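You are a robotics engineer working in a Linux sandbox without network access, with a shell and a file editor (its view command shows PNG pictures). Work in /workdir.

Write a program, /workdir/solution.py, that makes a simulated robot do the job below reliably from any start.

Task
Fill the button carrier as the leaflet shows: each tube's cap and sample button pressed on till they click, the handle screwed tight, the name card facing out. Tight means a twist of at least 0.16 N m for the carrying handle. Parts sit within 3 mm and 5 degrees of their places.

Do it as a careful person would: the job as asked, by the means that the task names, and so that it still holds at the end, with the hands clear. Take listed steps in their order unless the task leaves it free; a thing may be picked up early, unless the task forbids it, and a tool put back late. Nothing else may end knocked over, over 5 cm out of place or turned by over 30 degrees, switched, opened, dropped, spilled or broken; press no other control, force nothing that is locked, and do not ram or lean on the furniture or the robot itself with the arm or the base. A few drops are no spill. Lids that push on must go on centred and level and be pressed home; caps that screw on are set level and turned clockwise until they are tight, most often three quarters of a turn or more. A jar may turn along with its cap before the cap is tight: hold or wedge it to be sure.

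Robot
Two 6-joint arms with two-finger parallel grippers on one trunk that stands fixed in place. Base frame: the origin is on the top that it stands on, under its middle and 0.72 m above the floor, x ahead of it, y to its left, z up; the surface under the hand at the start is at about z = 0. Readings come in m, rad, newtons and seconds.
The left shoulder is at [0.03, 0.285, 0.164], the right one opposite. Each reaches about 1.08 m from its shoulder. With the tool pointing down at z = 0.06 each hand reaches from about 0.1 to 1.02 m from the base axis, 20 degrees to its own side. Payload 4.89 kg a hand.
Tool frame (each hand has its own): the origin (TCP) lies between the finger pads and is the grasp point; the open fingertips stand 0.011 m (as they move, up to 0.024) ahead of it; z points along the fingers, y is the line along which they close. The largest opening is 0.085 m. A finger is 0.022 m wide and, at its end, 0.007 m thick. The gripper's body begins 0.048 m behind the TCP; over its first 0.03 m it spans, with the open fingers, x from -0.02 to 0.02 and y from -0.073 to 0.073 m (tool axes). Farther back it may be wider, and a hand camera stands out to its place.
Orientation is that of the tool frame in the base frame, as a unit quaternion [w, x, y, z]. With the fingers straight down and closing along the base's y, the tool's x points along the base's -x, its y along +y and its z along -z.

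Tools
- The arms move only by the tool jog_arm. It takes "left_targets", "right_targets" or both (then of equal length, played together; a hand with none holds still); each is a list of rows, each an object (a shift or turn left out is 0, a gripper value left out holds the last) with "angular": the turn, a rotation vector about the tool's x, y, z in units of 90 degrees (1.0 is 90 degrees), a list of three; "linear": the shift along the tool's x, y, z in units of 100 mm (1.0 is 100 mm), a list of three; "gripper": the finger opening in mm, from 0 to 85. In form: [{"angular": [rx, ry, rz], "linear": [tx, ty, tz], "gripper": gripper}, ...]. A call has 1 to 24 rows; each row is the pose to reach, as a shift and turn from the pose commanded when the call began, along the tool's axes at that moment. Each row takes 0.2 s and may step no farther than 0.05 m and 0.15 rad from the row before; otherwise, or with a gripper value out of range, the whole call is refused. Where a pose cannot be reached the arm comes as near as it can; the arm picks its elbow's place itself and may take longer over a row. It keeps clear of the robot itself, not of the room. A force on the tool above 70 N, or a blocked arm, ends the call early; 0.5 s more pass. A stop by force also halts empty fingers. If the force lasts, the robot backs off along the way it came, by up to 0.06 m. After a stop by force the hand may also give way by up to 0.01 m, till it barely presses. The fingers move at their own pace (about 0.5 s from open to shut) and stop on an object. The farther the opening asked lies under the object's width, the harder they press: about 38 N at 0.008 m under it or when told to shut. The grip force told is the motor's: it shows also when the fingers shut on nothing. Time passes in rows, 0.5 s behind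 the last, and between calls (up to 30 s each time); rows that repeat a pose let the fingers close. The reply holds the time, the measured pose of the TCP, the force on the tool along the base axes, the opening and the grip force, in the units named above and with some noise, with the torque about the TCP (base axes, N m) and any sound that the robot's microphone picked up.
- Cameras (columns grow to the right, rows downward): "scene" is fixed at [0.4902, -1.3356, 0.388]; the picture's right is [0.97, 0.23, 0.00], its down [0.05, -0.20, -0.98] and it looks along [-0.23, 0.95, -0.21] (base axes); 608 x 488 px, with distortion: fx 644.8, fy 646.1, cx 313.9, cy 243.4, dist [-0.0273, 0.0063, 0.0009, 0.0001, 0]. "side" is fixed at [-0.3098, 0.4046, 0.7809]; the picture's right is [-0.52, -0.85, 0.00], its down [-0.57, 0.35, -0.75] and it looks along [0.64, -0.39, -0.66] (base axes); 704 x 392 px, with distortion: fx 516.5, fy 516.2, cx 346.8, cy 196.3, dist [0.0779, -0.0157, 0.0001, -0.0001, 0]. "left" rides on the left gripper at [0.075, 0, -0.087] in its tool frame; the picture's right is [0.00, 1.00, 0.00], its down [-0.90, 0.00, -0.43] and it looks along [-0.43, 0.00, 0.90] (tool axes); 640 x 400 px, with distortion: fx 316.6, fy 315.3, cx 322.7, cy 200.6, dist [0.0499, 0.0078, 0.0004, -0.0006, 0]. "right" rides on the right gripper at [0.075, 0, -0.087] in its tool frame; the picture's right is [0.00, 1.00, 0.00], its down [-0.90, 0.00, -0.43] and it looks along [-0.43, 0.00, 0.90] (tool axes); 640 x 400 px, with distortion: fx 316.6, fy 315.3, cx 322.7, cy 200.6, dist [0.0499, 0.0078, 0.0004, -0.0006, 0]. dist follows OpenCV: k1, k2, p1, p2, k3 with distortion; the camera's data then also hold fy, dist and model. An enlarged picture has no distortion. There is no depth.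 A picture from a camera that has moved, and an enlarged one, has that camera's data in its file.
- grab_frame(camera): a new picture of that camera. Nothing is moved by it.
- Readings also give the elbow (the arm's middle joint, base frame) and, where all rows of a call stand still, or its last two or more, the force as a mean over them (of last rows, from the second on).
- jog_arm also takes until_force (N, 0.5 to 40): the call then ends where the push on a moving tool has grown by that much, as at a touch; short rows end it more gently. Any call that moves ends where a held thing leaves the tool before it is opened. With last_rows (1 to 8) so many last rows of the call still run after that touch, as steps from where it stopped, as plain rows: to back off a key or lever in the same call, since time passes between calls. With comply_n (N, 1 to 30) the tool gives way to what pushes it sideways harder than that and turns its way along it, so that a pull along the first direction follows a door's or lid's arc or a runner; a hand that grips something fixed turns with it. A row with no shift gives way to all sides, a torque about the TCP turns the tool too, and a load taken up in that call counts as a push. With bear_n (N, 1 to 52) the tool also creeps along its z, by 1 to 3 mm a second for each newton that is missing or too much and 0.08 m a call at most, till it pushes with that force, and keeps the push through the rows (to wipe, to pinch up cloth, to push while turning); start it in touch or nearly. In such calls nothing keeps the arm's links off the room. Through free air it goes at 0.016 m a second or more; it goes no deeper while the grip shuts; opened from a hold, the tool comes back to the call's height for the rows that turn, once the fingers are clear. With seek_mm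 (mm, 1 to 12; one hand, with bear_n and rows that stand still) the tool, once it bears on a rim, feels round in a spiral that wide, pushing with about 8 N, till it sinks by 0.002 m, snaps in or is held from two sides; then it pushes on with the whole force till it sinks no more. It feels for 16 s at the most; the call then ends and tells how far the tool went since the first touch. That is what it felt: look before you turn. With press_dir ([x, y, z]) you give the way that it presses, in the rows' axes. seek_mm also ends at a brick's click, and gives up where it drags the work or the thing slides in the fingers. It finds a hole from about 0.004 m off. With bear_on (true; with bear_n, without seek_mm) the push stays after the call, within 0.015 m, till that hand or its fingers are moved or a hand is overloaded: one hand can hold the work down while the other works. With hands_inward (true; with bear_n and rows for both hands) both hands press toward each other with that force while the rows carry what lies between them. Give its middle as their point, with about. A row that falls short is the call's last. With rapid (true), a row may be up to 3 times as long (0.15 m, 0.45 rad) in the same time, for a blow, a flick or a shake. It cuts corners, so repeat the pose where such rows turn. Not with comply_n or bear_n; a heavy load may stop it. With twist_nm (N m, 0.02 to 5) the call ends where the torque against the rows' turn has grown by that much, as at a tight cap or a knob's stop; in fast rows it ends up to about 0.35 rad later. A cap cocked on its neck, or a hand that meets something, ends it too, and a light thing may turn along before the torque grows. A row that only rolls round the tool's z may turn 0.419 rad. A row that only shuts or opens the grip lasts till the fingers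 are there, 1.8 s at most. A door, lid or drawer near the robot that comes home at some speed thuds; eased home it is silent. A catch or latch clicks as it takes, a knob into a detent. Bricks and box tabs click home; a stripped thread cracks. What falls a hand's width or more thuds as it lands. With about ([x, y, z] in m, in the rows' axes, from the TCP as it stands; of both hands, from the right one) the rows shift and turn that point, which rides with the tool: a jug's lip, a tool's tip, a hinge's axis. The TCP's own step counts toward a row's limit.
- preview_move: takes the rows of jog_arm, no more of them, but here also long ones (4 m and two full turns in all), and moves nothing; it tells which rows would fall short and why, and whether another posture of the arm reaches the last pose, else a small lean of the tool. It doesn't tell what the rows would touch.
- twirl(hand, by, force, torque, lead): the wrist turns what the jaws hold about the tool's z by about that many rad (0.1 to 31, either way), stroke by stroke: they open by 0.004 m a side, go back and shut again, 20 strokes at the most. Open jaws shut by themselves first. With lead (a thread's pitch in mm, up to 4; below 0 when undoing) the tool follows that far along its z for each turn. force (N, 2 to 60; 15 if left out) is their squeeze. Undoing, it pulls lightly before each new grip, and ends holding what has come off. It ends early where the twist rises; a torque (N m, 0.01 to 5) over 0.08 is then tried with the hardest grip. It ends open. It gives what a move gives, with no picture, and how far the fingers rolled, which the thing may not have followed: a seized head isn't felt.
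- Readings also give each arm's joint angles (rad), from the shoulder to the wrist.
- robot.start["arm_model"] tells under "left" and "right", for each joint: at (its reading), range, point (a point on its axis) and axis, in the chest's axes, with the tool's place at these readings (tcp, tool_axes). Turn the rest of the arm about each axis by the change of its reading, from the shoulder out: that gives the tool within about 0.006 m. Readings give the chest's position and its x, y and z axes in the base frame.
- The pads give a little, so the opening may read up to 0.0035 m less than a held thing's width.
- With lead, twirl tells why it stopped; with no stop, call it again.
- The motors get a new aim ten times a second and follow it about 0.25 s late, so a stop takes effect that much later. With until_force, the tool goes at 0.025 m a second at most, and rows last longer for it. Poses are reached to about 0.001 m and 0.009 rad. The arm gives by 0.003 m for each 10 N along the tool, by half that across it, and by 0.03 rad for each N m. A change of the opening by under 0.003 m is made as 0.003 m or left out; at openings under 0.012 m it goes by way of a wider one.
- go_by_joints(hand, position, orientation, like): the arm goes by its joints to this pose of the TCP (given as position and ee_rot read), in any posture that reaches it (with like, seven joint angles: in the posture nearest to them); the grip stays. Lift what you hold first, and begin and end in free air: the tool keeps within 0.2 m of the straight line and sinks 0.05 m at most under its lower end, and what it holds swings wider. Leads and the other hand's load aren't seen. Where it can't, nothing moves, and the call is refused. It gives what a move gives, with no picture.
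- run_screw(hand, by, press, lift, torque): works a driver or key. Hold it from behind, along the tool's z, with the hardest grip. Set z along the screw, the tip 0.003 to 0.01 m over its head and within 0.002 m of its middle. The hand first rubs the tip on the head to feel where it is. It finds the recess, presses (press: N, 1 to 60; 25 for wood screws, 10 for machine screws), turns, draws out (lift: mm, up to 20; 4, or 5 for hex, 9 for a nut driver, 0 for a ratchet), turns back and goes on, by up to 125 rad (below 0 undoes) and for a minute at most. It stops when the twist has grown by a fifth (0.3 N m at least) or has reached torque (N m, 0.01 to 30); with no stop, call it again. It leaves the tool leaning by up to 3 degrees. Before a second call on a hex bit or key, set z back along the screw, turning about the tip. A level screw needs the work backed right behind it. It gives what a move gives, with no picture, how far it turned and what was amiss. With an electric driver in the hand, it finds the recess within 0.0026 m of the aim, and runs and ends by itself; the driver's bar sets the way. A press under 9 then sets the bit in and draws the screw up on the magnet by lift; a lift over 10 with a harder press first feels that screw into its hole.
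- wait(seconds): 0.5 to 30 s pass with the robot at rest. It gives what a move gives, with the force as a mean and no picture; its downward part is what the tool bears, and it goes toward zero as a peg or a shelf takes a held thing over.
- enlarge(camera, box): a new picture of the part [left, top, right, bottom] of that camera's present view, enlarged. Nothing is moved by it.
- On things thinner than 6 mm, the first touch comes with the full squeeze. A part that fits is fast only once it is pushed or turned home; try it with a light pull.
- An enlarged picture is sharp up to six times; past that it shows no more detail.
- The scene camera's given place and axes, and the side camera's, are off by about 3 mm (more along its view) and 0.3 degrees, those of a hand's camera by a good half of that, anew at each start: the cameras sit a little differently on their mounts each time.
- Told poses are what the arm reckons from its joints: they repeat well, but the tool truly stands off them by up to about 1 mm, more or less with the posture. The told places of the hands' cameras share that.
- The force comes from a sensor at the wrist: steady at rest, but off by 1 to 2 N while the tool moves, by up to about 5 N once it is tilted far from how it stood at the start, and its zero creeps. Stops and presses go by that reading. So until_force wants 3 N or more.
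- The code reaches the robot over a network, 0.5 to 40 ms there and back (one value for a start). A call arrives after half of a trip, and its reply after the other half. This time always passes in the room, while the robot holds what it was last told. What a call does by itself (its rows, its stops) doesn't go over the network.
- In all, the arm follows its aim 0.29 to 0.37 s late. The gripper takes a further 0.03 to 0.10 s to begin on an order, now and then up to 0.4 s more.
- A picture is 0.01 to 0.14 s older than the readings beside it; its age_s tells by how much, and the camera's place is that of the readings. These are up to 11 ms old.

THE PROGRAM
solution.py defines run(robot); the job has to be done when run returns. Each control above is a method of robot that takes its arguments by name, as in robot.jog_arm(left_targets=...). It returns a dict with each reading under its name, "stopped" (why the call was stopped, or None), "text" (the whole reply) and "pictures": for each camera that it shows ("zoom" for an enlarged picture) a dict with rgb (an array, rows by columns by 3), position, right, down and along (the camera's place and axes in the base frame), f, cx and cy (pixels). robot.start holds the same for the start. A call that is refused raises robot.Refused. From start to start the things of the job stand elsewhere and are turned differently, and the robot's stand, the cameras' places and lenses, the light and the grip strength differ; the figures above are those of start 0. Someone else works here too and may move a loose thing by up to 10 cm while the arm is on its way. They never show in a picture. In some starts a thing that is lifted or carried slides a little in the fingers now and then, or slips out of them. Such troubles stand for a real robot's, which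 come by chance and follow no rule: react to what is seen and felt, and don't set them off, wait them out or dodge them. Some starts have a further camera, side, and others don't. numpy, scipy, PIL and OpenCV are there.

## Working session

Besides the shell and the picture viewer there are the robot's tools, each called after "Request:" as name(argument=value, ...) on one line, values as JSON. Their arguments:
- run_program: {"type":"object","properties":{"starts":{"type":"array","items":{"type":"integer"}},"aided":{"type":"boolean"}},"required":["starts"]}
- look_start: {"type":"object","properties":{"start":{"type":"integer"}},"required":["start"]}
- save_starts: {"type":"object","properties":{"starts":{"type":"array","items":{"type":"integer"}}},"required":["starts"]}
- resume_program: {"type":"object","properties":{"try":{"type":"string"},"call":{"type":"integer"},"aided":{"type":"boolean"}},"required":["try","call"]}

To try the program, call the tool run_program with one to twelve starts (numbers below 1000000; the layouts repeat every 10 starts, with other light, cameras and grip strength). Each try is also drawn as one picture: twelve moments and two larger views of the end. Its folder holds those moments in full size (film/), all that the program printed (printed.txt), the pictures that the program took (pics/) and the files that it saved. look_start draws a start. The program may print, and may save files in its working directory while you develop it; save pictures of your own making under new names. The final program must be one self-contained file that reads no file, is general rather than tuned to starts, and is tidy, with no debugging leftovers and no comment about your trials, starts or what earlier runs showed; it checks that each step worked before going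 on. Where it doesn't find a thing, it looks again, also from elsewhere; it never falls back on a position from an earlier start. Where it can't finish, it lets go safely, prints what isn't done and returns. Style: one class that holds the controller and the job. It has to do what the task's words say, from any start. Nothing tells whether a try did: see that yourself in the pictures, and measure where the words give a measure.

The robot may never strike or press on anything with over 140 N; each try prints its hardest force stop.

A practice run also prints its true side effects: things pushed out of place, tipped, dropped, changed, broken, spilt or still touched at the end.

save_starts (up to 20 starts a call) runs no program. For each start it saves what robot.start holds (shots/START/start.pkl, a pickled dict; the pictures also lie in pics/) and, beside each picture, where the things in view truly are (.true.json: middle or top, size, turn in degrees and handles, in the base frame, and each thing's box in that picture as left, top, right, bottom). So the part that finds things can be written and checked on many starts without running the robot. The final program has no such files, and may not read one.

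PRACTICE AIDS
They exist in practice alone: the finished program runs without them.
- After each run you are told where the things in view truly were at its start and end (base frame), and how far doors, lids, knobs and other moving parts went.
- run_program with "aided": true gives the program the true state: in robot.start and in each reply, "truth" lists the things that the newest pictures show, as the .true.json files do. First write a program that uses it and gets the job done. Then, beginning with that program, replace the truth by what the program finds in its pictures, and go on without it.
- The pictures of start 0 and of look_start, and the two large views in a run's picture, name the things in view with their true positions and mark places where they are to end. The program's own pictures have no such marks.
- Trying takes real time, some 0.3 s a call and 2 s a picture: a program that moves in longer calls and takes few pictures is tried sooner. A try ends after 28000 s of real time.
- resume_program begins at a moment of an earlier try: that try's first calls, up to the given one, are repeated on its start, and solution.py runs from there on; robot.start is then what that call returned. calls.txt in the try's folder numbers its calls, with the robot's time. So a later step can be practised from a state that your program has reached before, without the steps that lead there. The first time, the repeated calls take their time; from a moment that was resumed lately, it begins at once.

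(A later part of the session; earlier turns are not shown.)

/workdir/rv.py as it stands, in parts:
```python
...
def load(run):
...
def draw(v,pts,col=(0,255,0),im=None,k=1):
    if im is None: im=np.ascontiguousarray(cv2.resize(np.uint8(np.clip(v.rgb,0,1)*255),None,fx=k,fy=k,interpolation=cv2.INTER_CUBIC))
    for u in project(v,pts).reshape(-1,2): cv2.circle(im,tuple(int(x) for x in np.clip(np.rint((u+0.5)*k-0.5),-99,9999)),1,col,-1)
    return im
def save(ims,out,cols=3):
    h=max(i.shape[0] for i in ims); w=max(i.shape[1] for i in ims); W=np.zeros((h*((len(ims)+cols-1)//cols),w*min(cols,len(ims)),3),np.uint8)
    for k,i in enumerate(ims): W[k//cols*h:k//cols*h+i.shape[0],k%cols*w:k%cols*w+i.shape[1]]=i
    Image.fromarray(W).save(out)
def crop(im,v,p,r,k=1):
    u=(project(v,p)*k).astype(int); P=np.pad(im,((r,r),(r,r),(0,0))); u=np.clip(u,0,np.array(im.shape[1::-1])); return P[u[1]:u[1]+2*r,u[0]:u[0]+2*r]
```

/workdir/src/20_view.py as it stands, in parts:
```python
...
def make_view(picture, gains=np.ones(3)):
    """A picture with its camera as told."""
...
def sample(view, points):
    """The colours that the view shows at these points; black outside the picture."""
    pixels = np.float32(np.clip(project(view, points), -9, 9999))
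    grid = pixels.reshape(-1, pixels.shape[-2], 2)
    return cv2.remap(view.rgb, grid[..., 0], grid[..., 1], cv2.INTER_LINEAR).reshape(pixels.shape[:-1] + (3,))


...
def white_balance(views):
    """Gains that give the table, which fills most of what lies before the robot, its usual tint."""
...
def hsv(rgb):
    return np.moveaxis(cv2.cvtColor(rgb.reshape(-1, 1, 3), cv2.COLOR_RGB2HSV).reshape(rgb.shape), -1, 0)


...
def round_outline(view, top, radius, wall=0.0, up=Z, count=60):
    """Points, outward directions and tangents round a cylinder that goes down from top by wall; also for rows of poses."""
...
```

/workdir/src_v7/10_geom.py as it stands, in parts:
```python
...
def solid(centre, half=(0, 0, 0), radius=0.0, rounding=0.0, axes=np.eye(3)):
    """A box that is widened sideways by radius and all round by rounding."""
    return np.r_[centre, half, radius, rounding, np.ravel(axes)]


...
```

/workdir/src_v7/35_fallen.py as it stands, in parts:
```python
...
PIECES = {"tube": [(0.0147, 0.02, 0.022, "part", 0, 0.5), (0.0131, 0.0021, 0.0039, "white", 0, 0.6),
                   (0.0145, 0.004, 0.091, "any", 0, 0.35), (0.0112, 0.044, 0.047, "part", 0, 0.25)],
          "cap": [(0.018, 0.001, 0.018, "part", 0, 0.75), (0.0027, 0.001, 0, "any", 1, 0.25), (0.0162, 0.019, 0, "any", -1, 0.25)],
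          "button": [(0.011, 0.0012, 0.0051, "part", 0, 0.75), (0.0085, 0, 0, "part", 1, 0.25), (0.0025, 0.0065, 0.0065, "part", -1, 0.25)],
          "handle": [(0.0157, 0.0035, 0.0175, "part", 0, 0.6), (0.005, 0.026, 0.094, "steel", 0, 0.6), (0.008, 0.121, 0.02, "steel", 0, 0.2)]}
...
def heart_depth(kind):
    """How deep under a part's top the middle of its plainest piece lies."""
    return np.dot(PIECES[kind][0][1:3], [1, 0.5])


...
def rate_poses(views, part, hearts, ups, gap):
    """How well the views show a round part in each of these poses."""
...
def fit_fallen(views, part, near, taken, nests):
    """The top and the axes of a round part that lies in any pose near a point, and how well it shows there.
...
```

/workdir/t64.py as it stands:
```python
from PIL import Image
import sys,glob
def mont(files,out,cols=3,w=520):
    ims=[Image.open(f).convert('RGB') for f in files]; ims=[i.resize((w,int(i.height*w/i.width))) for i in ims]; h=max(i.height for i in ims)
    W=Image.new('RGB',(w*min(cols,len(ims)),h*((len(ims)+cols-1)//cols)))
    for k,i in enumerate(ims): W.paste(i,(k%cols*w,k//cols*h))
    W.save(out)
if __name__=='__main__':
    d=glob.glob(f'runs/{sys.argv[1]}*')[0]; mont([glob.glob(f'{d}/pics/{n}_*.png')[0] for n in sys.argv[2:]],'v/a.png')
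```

View /workdir/runs/045_start81/film.png

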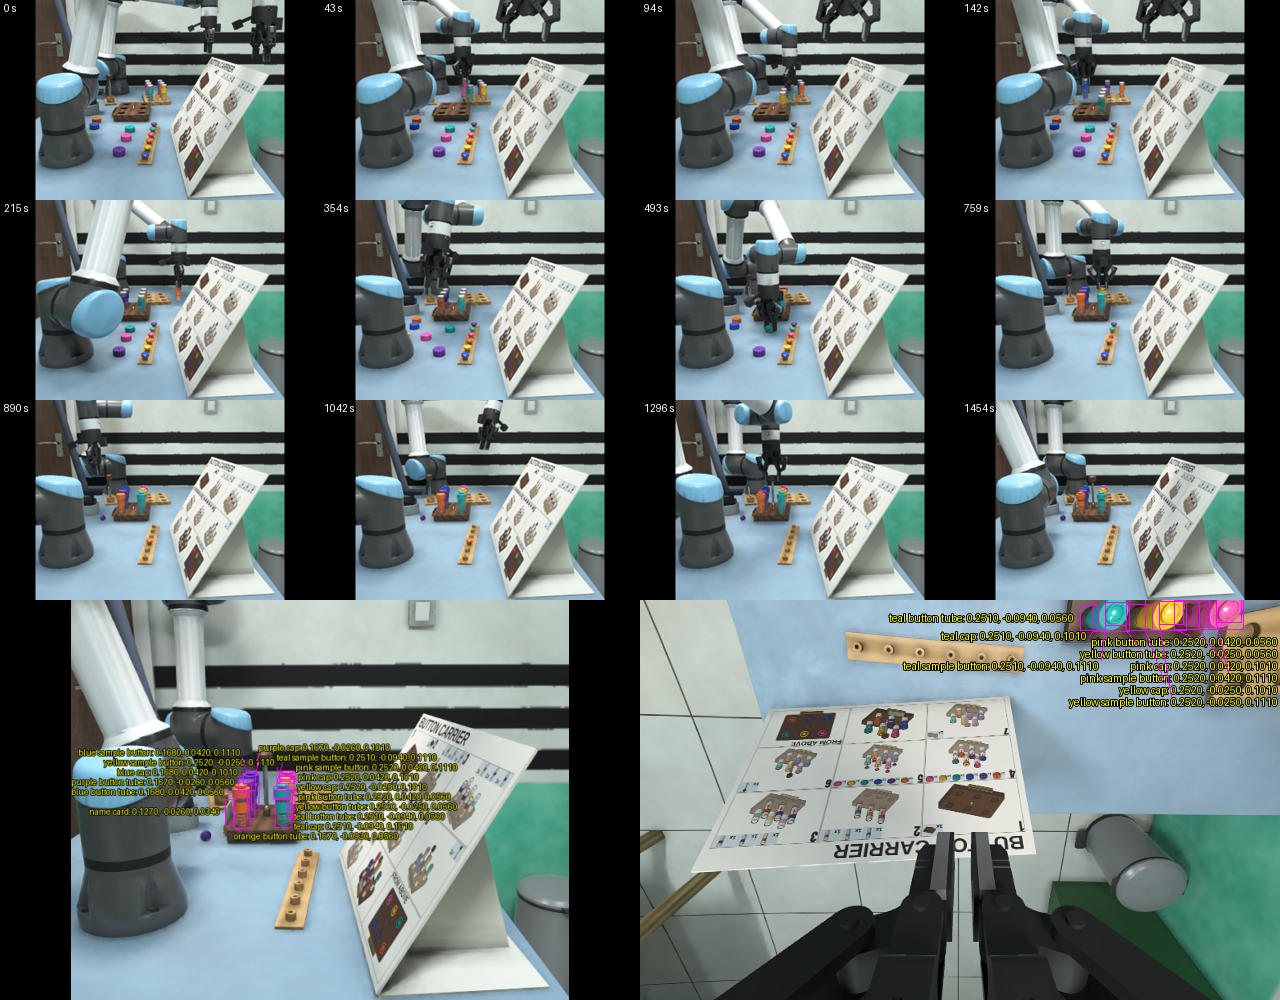

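```bash
cd /workdir; cat > t77.py <<'E'
from t64 import *
import json,numpy as np
from PIL import ImageDraw
d=glob.glob(f'runs/{sys.argv[1]}*')[0]; a,b=int(sys.argv[2]),int(sys.argv[3]); w=int(sys.argv[4]) if len(sys.argv)>4 else 320
F=[f for f in sorted(glob.glob(d+'/pics/*.png'),key=lambda f:int(f.split('/')[-1].split('_')[0])) if a<=int(f.split('/')[-1].split('_')[0])<=b]
cols=max(1,1600//w); ims=[]
for f in F:
    i=Image.open(f).convert('RGB'); i=i.resize((w,int(i.height*w/i.width))); ImageDraw.Draw(i).text((2,2),f.split('/')[-1][:-4],fill=(255,0,0)); ims.append(i)
h=max(i.height for i in ims); W=Image.new('RGB',(w*min(cols,len(ims)),h*((len(ims)+cols-1)//cols)))
for k,i in enumerate(ims): W.paste(i,(k%cols*w,k//cols*h))
W.save('v/a.png')
E
python3 t77.py 045_start81 444 541; cat src/20_view.py | sed -n 1,125p
```

```text
# ---------------------------------------------------------------- pictures

TABLE_TINT = np.array([0.79, 1.0, 1.14])
# For each colour: its hue, how far the hue may be off, and its least saturation.
COLOURS = {"pink": (322, 30, 0.25), "purple": (264, 22, 0.25), "blue": (228, 12, 0.4),
           "teal": (174, 19, 0.38), "yellow": (56, 15, 0.47), "orange": (21, 12, 0.48)}


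def make_view(picture, gains=np.ones(3)):
    """A picture with its camera as told."""
    rgb = cv2.GaussianBlur(np.float32(np.asarray(picture["rgb"]) * gains / 255), (0, 0), 0.7)
    lens = np.array([[picture["f"], 0, picture["cx"]], [0, picture.get("fy", picture["f"]), picture["cy"]], [0, 0, 1]])
    return SimpleNamespace(rgb=rgb, lens=lens, dist=np.array(picture.get("dist", np.zeros(5)), float),
                           eye=np.array(picture["position"], float),
                           axes=np.array([picture["right"], picture["down"], picture["along"]], float).T)


def corrected(view, correction):
    """The view with its camera shifted and turned in its own axes."""
    return SimpleNamespace(**dict(vars(view), eye=view.eye + view.axes @ correction[:3], axes=view.axes @ turn(correction[3:], 1)))


def project(view, points):
    c = (np.asarray(points, float) - view.eye) @ view.axes
    x, y = np.moveaxis(c[..., :2] / np.maximum(c[..., 2:], 1e-3), -1, 0)
    k1, k2, p1, p2, k3 = view.dist
    r2 = np.minimum(x * x + y * y, 3)
    radial = 1 + r2 * (k1 + r2 * (k2 + r2 * k3))
    u = x * radial + 2 * p1 * x * y + p2 * (r2 + 2 * x * x)
    v = y * radial + 2 * p2 * x * y + p1 * (r2 + 2 * y * y)
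    return np.stack([u, v], -1) * np.diag(view.lens)[:2] + view.lens[:2, 2]


def in_picture(view, points, border=2):
    pixels, size = project(view, points), np.array(view.rgb.shape[1::-1])
    return np.all((pixels >= border) & (pixels <= size - 1 - border), axis=-1)


def sample(view, points):
    """The colours that the view shows at these points; black outside the picture."""
    pixels = np.float32(np.clip(project(view, points), -9, 9999))
    grid = pixels.reshape(-1, pixels.shape[-2], 2)
    return cv2.remap(view.rgb, grid[..., 0], grid[..., 1], cv2.INTER_LINEAR).reshape(pixels.shape[:-1] + (3,))


def grid_on(centre, half, step, axes=np.eye(3)):
    """Points of a plane, rows along its first axis and columns along its second."""
    a, b = (np.arange(-h, h + step / 2, step) for h in np.broadcast_to(half, 2))
    return centre + a[:, None, None] * axes[:, 0] + b[:, None] * axes[:, 1]


def white_balance(views):
    """Gains that give the table, which fills most of what lies before the robot, its usual tint."""
    rgb = np.vstack([sample(view, grid_on(0.2 * X, (0.2, 0.5), 0.005)).reshape(-1, 3) for view in views])
    tints = rgb[rgb[:, 1] > 0.2] / rgb[rgb[:, 1] > 0.2, 1:2]
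    tint = np.median(tints, axis=0)
    for spread in (0.2, 0.12, 0.08):
        tint = np.median(tints[norm(tints - tint, axis=1) < spread], axis=0)
    return TABLE_TINT / tint


def hsv(rgb):
    return np.moveaxis(cv2.cvtColor(rgb.reshape(-1, 1, 3), cv2.COLOR_RGB2HSV).reshape(rgb.shape), -1, 0)


def hue_near(hue, middle, spread):
    return np.abs((hue - middle + 180) % 360 - 180) < spread


def is_coloured(rgb, colour):
    hue, saturation, value = hsv(rgb)
    middle, spread, least = COLOURS[colour]
    return hue_near(hue, middle, spread) & (saturation > least * np.where(value > 0.92, 0.75, 1)) & (value > 0.1)


def is_table(rgb):
    hue, saturation, value = hsv(rgb)
    return hue_near(hue, 204, 14) & (saturation > 0.18) & (saturation < 0.46) & (value > 0.2)


def is_light_wood(rgb):
    hue, saturation, value = hsv(rgb)
    return hue_near(hue, 42, 8) & (saturation > 0.2) & (saturation < 0.5) & (value > 0.15)


def is_dark_wood(rgb):
    hue, saturation, value = hsv(rgb)
    return hue_near(hue, 12, 22) & (saturation > 0.08) & (saturation < 0.56) & (value > 0.08) & (value < 0.7)


def is_white(rgb):
    _, saturation, value = hsv(rgb)
    return (saturation < 0.17) & (value > 0.42)


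def is_steel(rgb):
    return hsv(rgb)[1] < 0.48


def is_paper(rgb):
    _, saturation, value = hsv(rgb)
    return (saturation < 0.17) & (value > 0.25)


def whiteness(rgb):
    return 1.7 * rgb.min(-1) - 0.7 * rgb.max(-1)


def patch(x, y, half, border):
    """A pattern that takes the mean within a rectangle less the mean of its border."""
    beyond = np.maximum(np.abs(x) - half[0], np.abs(y) - half[1])
    inside, around = beyond <= 0, (beyond > 0) & (beyond <= border)
    return inside / inside.sum() - around / around.sum()


def best_match(view, layers, centre, half, size, step, yaws, axes=np.eye(3)):
    """The best score, place and yaw of a thing that reaches size from its middle, within half of centre.

    Each layer is a height, a function that rates colours, and the thing's pattern at that height.
    """
    cells = grid_on(np.zeros(3), step * np.ceil(size / step), step)
    points = grid_on(centre, np.add(half, size), step, axes)
    rated = [np.float32(rate(sample(view, points + height * axes[:, 2]))) for height, rate, _ in layers]
    found = []
```

View /workdir/v/a.png

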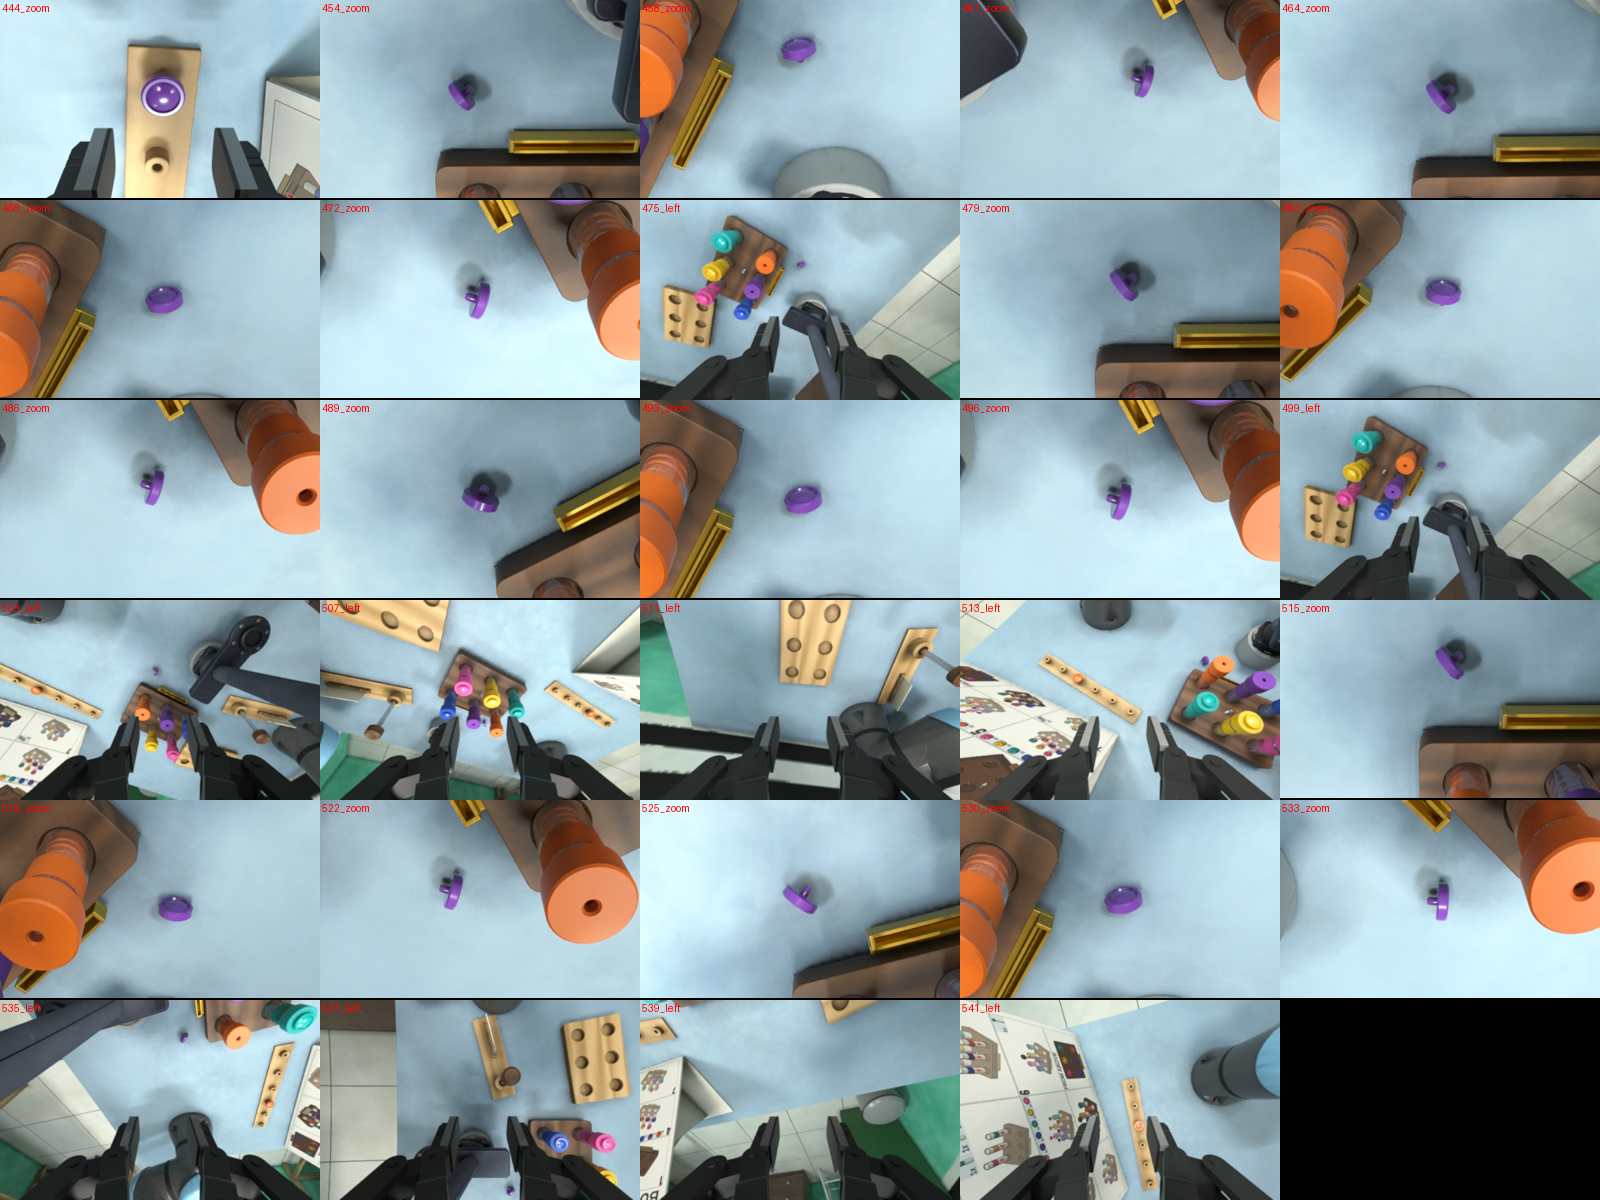

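```bash
cd /workdir; sed -n 125,250p src/20_view.py; cat lib.py | head -30; cat runs/045_start81/pics/454_zoom.json
```

```text
    found = []
    for yaw in yaws:
        x, y, _ = np.moveaxis(cells @ turn(Z, yaw), -1, 0)
        score = sum(cv2.matchTemplate(r, np.float32(layer[2](x, y)), cv2.TM_CCORR) for r, layer in zip(rated, layers))
        row, column = np.array(np.unravel_index(score.argmax(), score.shape)) + len(cells) // 2
        found.append((score.max(), points[row, column], yaw))
    return max(found, key=lambda f: f[0])


# ---------------------------------------------------------------- fitting outlines

# Each of these rates, for lines of colours that run from inside a thing to outside, where its edge is.

def black_edge(lines):
    return np.gradient(np.sqrt(lines.max(-1)), axis=1)


def white_edge(lines):
    return -np.gradient(np.sqrt(np.maximum(whiteness(lines), 0) + 0.05), axis=1)


def colour_edge(lines):
    root = np.sqrt(lines + 0.01)
    bright = root.mean(-1, keepdims=True)
    return norm(np.gradient(np.concatenate([root / bright, 0.5 * np.log(bright)], -1), axis=1), axis=-1)


def across_of(view, outline):
    """The directions that cross an outline outward, square to the line of sight."""
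    points, outward, tangent = outline
    across = unit(np.cross(points - view.eye, tangent))
    return across * np.sign((across * outward).sum(-1, keepdims=True))


def edge_rating(view, outline, gap):
    """For each point of outlines: how clear an edge is there (0 to 1), and the colour just inside."""
    step = gap * across_of(view, outline)
    pairs = np.stack([sample(view, outline[0] - step), sample(view, outline[0] + step)], -2)
    strength = colour_edge(pairs.reshape(-1, 2, 3))[:, 0].reshape(pairs.shape[:-2])
    return strength / (strength + 0.1) * in_picture(view, outline[0], 6), pairs[..., 0, :]


def scan_across(view, outline, edge, reach, count=33):
    """Lines across an outline: their directions, the steps along them, and the edge's strength (about 1 at best) there."""
    points, tangent, across = outline[0], outline[2], across_of(view, outline)
    steps = np.linspace(-reach, reach, count)
    lines = points[:, None] + across[:, None] * steps[:, None]
    strength = edge(np.mean([sample(view, lines + s * tangent[:, None]) for s in np.linspace(-0.0006, 0.0006, 5)], 0))
    strength = np.maximum(strength, 0) * in_picture(view, lines).all(1)[:, None]
    return across, steps, strength / max(np.percentile(strength.max(1), 70), 1e-6)


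def best_shift(view, outline, edge, reach, axes):
    """The shift along the first two axes that lays the outline on the most edges, and how much it stands out."""
    across, steps, strength = scan_across(view, outline, edge, 1.5 * reach, 61)
    shifts = grid_on(np.zeros(3), reach, reach / 20, axes).reshape(-1, 3)
    cells = np.rint((shifts @ across.T - steps[0]) / (steps[1] - steps[0])).astype(int)
    score = np.minimum(strength, 0.6)[np.arange(len(across)), cells].mean(1)
    return shifts[score.argmax()], score.max() / max(np.median(score), 1e-6)


def find_edges(view, outline, edge, reach):
    """For each point of an outline: the plane through the camera in which its edge lies, and a weight."""
    across, steps, strength = scan_across(view, outline, edge, reach)
    peak, top = strength.argmax(1), strength.max(1)
    share = np.maximum(strength - 0.6 * top[:, None], 0) * (np.abs(np.arange(len(steps)) - peak[:, None]) < 9) + 1e-12
    found = outline[0] + across * (share @ steps / share.sum(1))[:, None]
    weight = (peak > 0) * (peak < len(steps) - 1) * np.minimum(top / 0.5, 1) ** 2
    return unit(np.cross(found - view.eye, outline[2])) @ view.axes, weight


def fit_outlines(scene, guess, edge, reaches, pull=0.0):
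    """Fits scene(values) -> [(view, outline), ...] to the pictures; gives the values and the share of edges that agree."""
    values = guess = np.asarray(guess, float)
    for reach in reaches:
        edges = [find_edges(view, outline, edge, reach) for view, outline in scene(values)]
        weights = np.concatenate([weight for _, weight in edges])

        def misses(v):
            return np.concatenate([((outline[0] - view.eye) @ view.axes * planes).sum(1)
                                   for (view, outline), (planes, _) in zip(scene(v), edges)])

        values = values + least_squares(lambda d: np.r_[misses(values + d) * weights, (values + d - guess) * pull], 0 * values,
                                        loss="cauchy", f_scale=max(reach / 8, 0.0002), x_scale=0.001, gtol=None, max_nfev=15).x
    return values, np.mean((np.abs(misses(values)) < 0.0006) & (weights > 0.2))


def round_outline(view, top, radius, wall=0.0, up=Z, count=60):
    """Points, outward directions and tangents round a cylinder that goes down from top by wall; also for rows of poses."""
    top, up = top[..., None, :], up[..., None, :]
    side = unit(np.cross(up, view.eye - top))
    run = np.arange(0.002, wall, max(wall / 12, 0.002))
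    angles = np.r_[np.arange(0.5, count) * 2 * np.pi / count, np.repeat([0.5 * np.pi, 1.5 * np.pi], len(run))][:, None]
    outward = np.cos(angles) * np.cross(side, up) + np.sin(angles) * side
    foot = (np.cos(angles) > 0) == ((up * (view.eye - top)).sum(-1, keepdims=True) > 0)
    rim = np.arange(len(angles))[:, None] < count
    depth = np.where(rim, wall * foot, np.r_[np.zeros(count), run, run][:, None])
    return top + radius * outward - depth * up, outward + up * rim * (1 - 2 * foot) * (wall > 0), np.where(rim, np.cross(up, outward), up)


def box_outline(centre, axes, half, runs):
    """The same for a rectangle; runs gives for its +x, +y, -x and -y side where along it the points lie."""
    sides = zip((X, Y, -X, -Y), (Y, X, Y, X), runs)
    rows = [(out * np.r_[half, 0] + s * along, out, along) for out, along, run in sides for s in run]
    points, outward, tangent = np.array(rows).transpose(1, 0, 2) @ axes.T
    return centre + points, outward, tangent


def box_silhouette(eye, half):
    """The same for a box as seen from eye, all in the box's own axes."""
    rows, e = [], np.eye(3)
    for (i, k), a, b in itertools.product(itertools.combinations(range(3), 2), (-1, 1), (-1, 1)):
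        if (a * eye[i] > half[i]) != (b * eye[k] > half[k]):
            out, along = a * e[i] + b * e[k], 3 - i - k
            run = np.linspace(-1, 1, 8 + int(300 * half[along])) * max(half[along] - 0.002, 0.0002)
            rows += [(out * half + s * e[along], out, e[along]) for s in run]
    return np.array(rows).transpose(1, 0, 2)


def joined(outlines):
    return [np.concatenate(each, -2) for each in zip(*outlines)]
import glob
_src=''.join(open(f).read() for f in sorted(glob.glob('/workdir/src/*.py')))
exec(compile(_src,'all','exec'))
{"position": [-0.0053, -0.0919, 0.2911], "right": [0.0006, 1.0, 0.0012], "down": [0.8614, -0.0011, 0.5079], "along": [0.5079, 0.0007, -0.8614], "f": 846.2, "cx": 318.9, "cy": 355.3, "age_s": 0.043}
```

```bash
cd /workdir; ls runs/045_start86/pics/*.png | sed 's/.*\///' | sort -n | tail -n 110 | tr '\n' ' '; nproc
```

```text
165_zoom.png 176_zoom.png 180_zoom.png 184_zoom.png 188_left.png 190_zoom.png 193_zoom.png 198_zoom.png 201_zoom.png 205_zoom.png 209_zoom.png 212_zoom.png 226_zoom.png 229_zoom.png 234_zoom.png 237_zoom.png 240_zoom.png 245_zoom.png 249_zoom.png 258_zoom.png 261_left.png 263_zoom.png 264_zoom.png 270_zoom.png 280_zoom.png 286_zoom.png 287_zoom.png 293_zoom.png 306_zoom.png 316_zoom.png 317_zoom.png 323_zoom.png 335_zoom.png 344_zoom.png 345_zoom.png 352_zoom.png 363_zoom.png 371_zoom.png 372_zoom.png 380_zoom.png 392_zoom.png 403_zoom.png 406_zoom.png 410_zoom.png 414_zoom.png 417_zoom.png 421_zoom.png 425_zoom.png 433_zoom.png 434_zoom.png 452_zoom.png 456_right.png 458_zoom.png 459_zoom.png 489_zoom.png 491_right.png 494_zoom.png 495_zoom.png 581_zoom.png 584_zoom.png 589_zoom.png 592_zoom.png 595_zoom.png 599_zoom.png 602_zoom.png 609_zoom.png 610_zoom.png 616_zoom.png 624_zoom.png 632_zoom.png 633_zoom.png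 639_zoom.png 647_zoom.png 653_zoom.png 654_zoom.png 660_zoom.png 667_zoom.png 676_zoom.png 677_zoom.png 683_zoom.png 692_zoom.png 700_zoom.png 701_zoom.png 707_zoom.png 714_zoom.png 724_zoom.png 727_zoom.png 731_zoom.png 734_right.png 738_right.png 741_right.png 745_right.png 748_left.png 751_right.png 754_right.png 757_left.png 760_left.png 762_left.png 767_zoom.png 769_right.png 774_zoom.png 780_right.png 781_right.png 782_zoom.png 788_zoom.png 803_right.png 805_zoom.png 809_zoom.png 816_right.png 826_zoom.png 2
```

```bash
cd /workdir; cat > fv.py <<'E'
# views from a final-build run
from lib import *
import json,glob,os
from PIL import Image
np.set_printoptions(precision=1,suppress=True,linewidth=190)
def pic(run,n):
    d=sorted(glob.glob(f'/workdir/runs/{run}*'))[0]; f=glob.glob(f'{d}/pics/{n:03d}_*.png')[0]
    J=json.load(open(f[:-4]+'.json')); J['rgb']=np.asarray(Image.open(f).convert('RGB')); return J
def gains(run,hand):
    d=sorted(glob.glob(f'/workdir/runs/{run}*'))[0]
    F=sorted(glob.glob(f'{d}/pics/*_{hand}.png'),key=lambda f:int(os.path.basename(f).split('_')[0]))[1:(4 if hand=='right' else 3)]
    return white_balance([make_view(pic(run,int(os.path.basename(f).split('_')[0]))) for f in F])
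def fview(run,n,g): return make_view(pic(run,n),g)
E
cat > t78.py <<'E'
from fv import *
from rv import draw,save,crop
run='045_start81'; g=gains(run,'left'); print(g*100)
part=SimpleNamespace(kind='button',colour='purple')
ims=[]
for ns in [(454,458,461),(464,468,472),(479,483,486),(489,493,496),(515,519,522),(525,530,533)]:
    V=[fview(run,n,g) for n in ns]
    top,axes,score=fit_fallen(V,part,np.array([0.1,-0.085,0.01]),[solid((1,1,1),(0.01,0.01,0.01))],[np.ones(3)])
    print(ns,top*1e3,axes[:,2]*100,round(score,3),[round(float(rate_poses([v],part,(top-heart_depth('button')*axes[:,2])[None],axes[None,:,2],0.0005)[0]),2) for v in V])
    for v in V:
        im=None
        for radius, depth, wall, looks, end, weight in PIECES['button']:
            im=draw(v,round_outline(v,top-depth*axes[:,2],radius,wall,axes[:,2],24)[0],im=im,k=2)
        ims.append(crop(im,v,top,110,2))
        h=hsv(sample(v,top[None,None]+np.zeros((1,1,3))))
        print('   ',h.ravel()*[1,100,100])
save(ims,'v/a.png',6)
E
python3 t78.py; python3 t77.py 045_start86 714 762; cp v/a.png v/b.png; python3 t78.py >/dev/null
```

```text
[ 92.7 100.  106.8]
(454, 458, 461) [  94.8 -107.8   13.8] [ 60.4 -79.7   0. ] 0.392 [0.33, 0.46, 0.29]
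    [259.6  53.3  69.4]
    [240.5  41.9  56.7]
    [260.2  47.7  79.1]
(464, 468, 472) [  95.3 -107.5   13. ] [ 63.  -77.6   0. ] 0.39 [0.32, 0.47, 0.29]
    [259.   53.5  72.2]
    [247.2  47.8  50.7]
    [262.6  53.5  83.7]
(479, 483, 486) [  95.3 -107.7   13.1] [ 59.9 -80.1   0. ] 0.389 [0.35, 0.43, 0.28]
    [259.6  55.4  67.8]
    [242.3  42.9  52.5]
    [262.6  53.3  78.5]
(489, 493, 496) [  95.2 -107.6   13.3] [ 60.3 -79.8   0. ] 0.364 [0.31, 0.44, 0.26]
    [253.5  41.3  74.7]
    [247.   47.   55.3]
    [262.   51.6  83. ]
(515, 519, 522) [  96.8 -108.    14.2] [ 65.9 -75.2   0. ] 0.411 [0.32, 0.4, 0.4]
    [222.1  34.   67.7]
    [242.6  44.2  51.5]
    [229.2  30.3  81.7]
(525, 530, 533) [  95.5 -108.1   14.3] [ 63.6 -77.1   0. ] 0.441 [0.36, 0.49, 0.36]
    [261.1  51.7  86. ]
    [247.1  47.5  54.4]
    [246.8  36.6  83.1]
```

View /workdir/v/a.png

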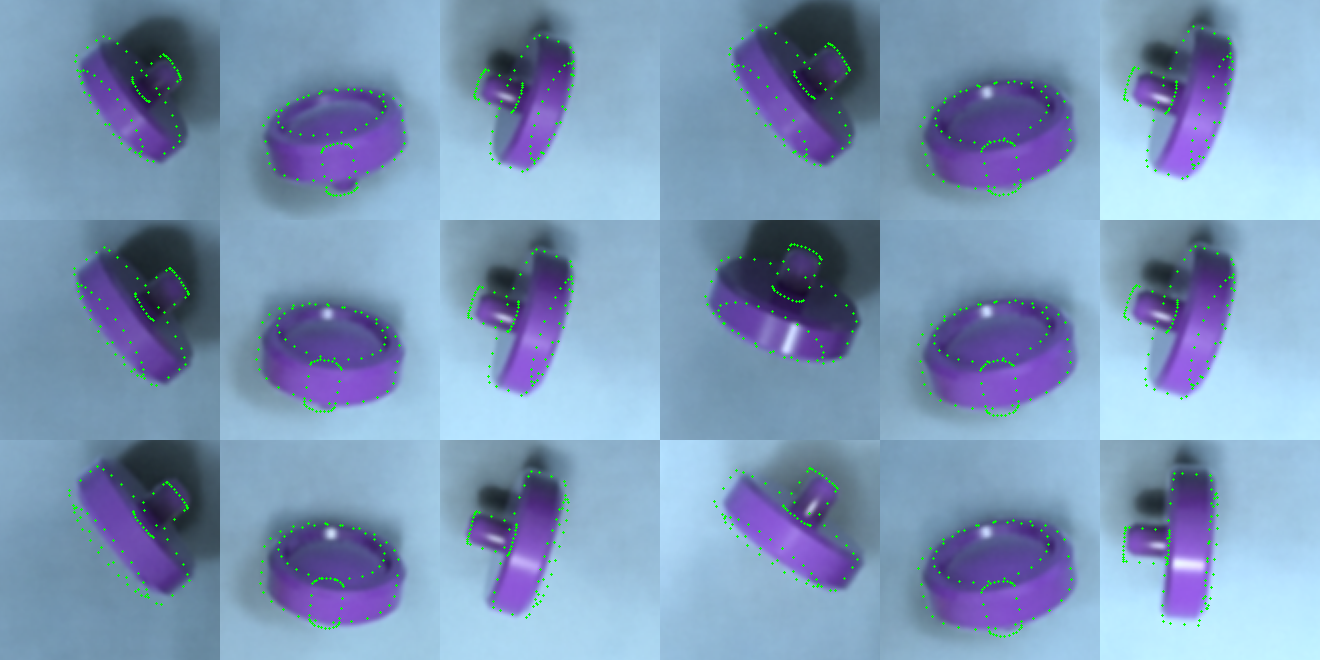

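View /workdir/v/b.png

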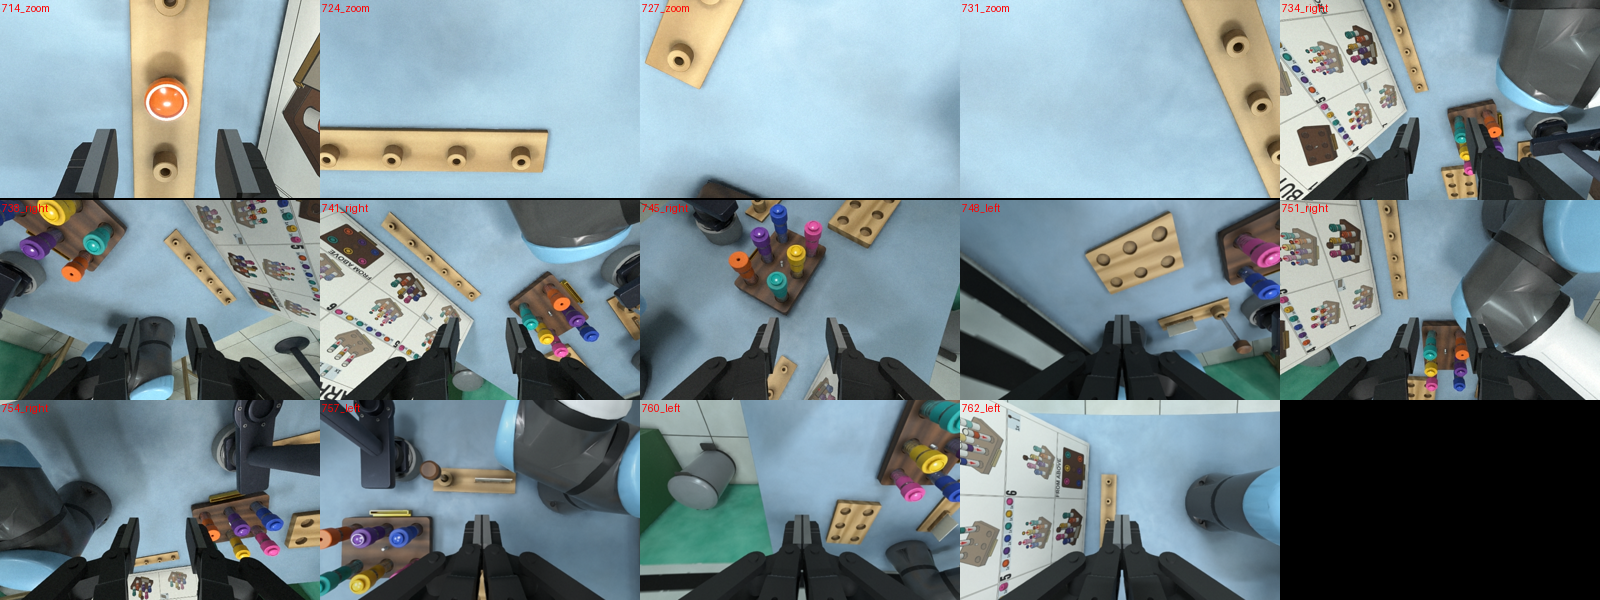

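```bash
cd /workdir; python3 t77.py 045_start86 392 610; cp v/a.png v/b.png; for s in 83 85 82; do ls runs/045_start$s/pics/*.png | sed 's/.*\///;s/.png//;s/_zoom/z/;s/_left/L/;s/_right/R/' | sort -n | tail -n 85 | tr '\n' ' '; echo; done; cat x_drop.py | head -60
```

```text
288z 295z 303z 312z 313z 331z 332z 363z 364z 452z 455z 459z 462z 465z 470z 474z 480z 481z 488z 497z 504z 505z 512z 520z 526z 527z 533z 545z 555z 556z 563z 572z 579z 580z 587z 595z 601z 602z 608z 618z 620R 622z 624R 626z 628R 630R 633L 636R 638L 640R 642L 644z 650z 655z 657z 661z 663z 666z 669L 671z 674z 677z 679z 681z 683z 685z 687z 689z 691z 695z 698z 700z 707R 708R 710R 711R 712z 720z 734R 737z 743z 746R 748z 758R 768z 
113R 114R 115z 121z 123z 132R 133R 134z 139z 151z 160z 161z 168z 180z 189z 190z 197z 207z 215z 216z 223z 232L 237z 246z 247z 253z 264z 271z 272z 279z 288z 294z 295z 301z 315z 323z 324z 330z 339z 347z 348z 366z 367z 373z 380z 388z 389z 395z 404z 414z 415z 433z 434z 464z 465z 551z 555z 559z 562z 565z 569z 574z 580z 581z 599z 600z 610z 618z 626z 627z 633z 641z 647z 648z 654z 666z 673R 674R 675z 681z 697R 699z 702z 708R 718z 
188z 197z 204z 205z 213z 224z 232z 233z 239z 250z 257z 258z 264z 275z 282z 283z 289z 297z 305z 306z 312z 324z 330z 331z 338z 346z 352z 353z 360z 368z 377z 378z 384z 391z 399z 400z 406z 413z 421z 422z 428z 440z 446R 447R 448z 455z 470R 473z 476z 482R 515z 517z 520z 524z 528z 531z 533R 535z 538z 541z 544L 547z 551z 554z 557R 559L 562z 565z 568z 571R 573z 576z 579z 581L 583z 586z 589z 591R 593z 596z 599z 603L 605z 608z 611z 

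# ---- practice drops: the fingers are opened on purpose part way along a carry
KINDS=globals().get('KINDS',{'tube':2,'cap':2,'handle':1})
class Drop(Dev):
    drops=None
    def follow(s,hand,poses,opening=None,**o):
        if __import__('sys')._getframe(1).f_code.co_name=='pick' and s.held[hand]:
            p=s.held[hand].part
            if s.drops is None:
                R=np.random.default_rng(int(abs(s.carrier[0])*1e7)); s.drops={}
                for k,n in KINDS.items():
                    for c in (R.permutation(list(COLOURS))[:n] if k in COLOURED else [None]*n):
                        s.drops[f"{c or ''} {k}".strip()]=R.uniform(0.25,0.95)
                s.log('DROPS',s.drops,loud=True)
            if p.name in s.drops:
                k=int(s.drops.pop(p.name)*len(poses))
                if not super().follow(hand,poses[:k]): return False
                s.log('  PRACTICE DROP',p,s.held_pose(hand)[0],loud=True)
                s.jog(hand,poses[k:k+2] or poses[-1:],HOLD[p.kind].width+0.012)
                s.call('wait',seconds=0.5)
                s.set_fingers(hand,max(HOLD[p.kind].width-SQUEEZE,0)); return False
        return super().follow(hand,poses,opening,**o)
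def run(robot):
    j=Drop(robot)
    if RESUME:
        vars(j).update(pickle.load(open(glob.glob(f'/workdir/runs/{RESUME[0]}*/**/ck_{RESUME[1]}_*.pkl',recursive=True)[0],'rb')))
    try: j.do(); j.log('END',[p.name for p in j.parts.values() if not p.done],loud=True)
    except Exception: import traceback; traceback.print_exc(file=__import__('sys').stdout)
    finally: pickle.dump(j.saved,open('views.pkl','wb'))
```

View /workdir/v/b.png

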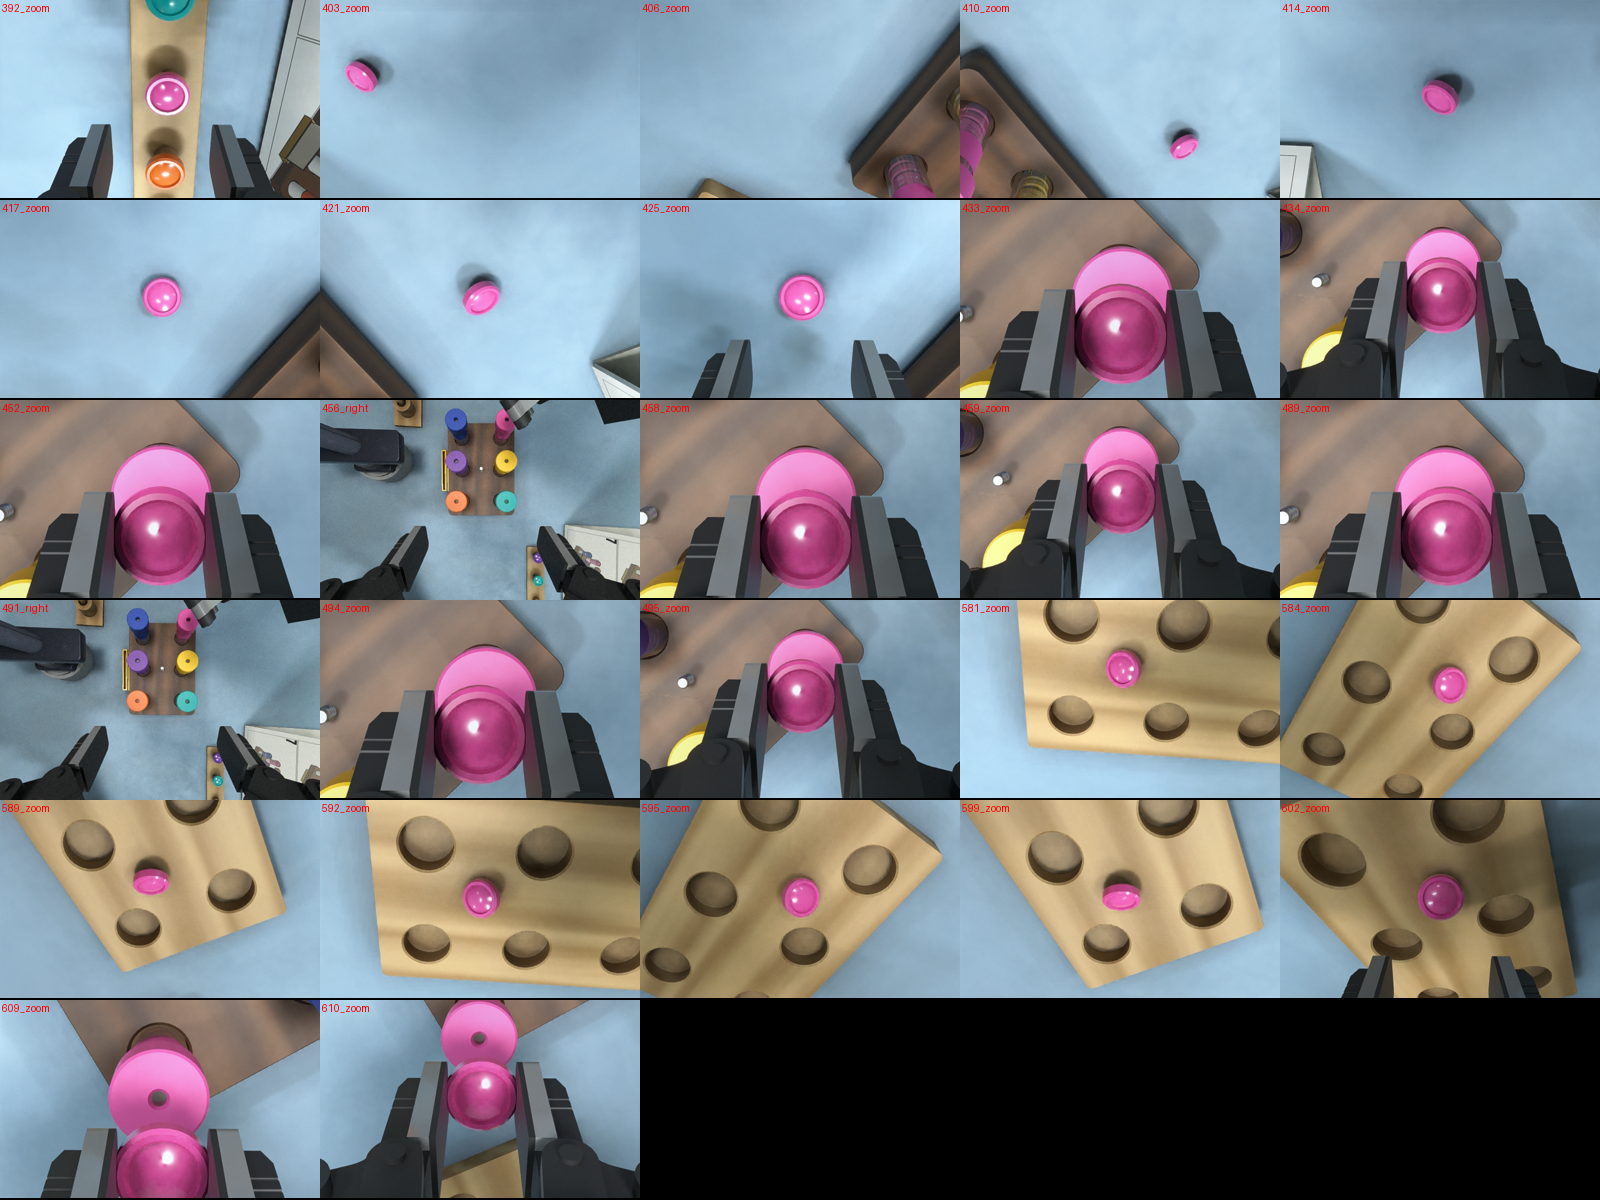

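```bash
cd /workdir; python3 t77.py 045_start83 303 481; cp v/a.png v/b.png;  python3 t77.py 045_start85 404 610
```

```text
(no output)
```

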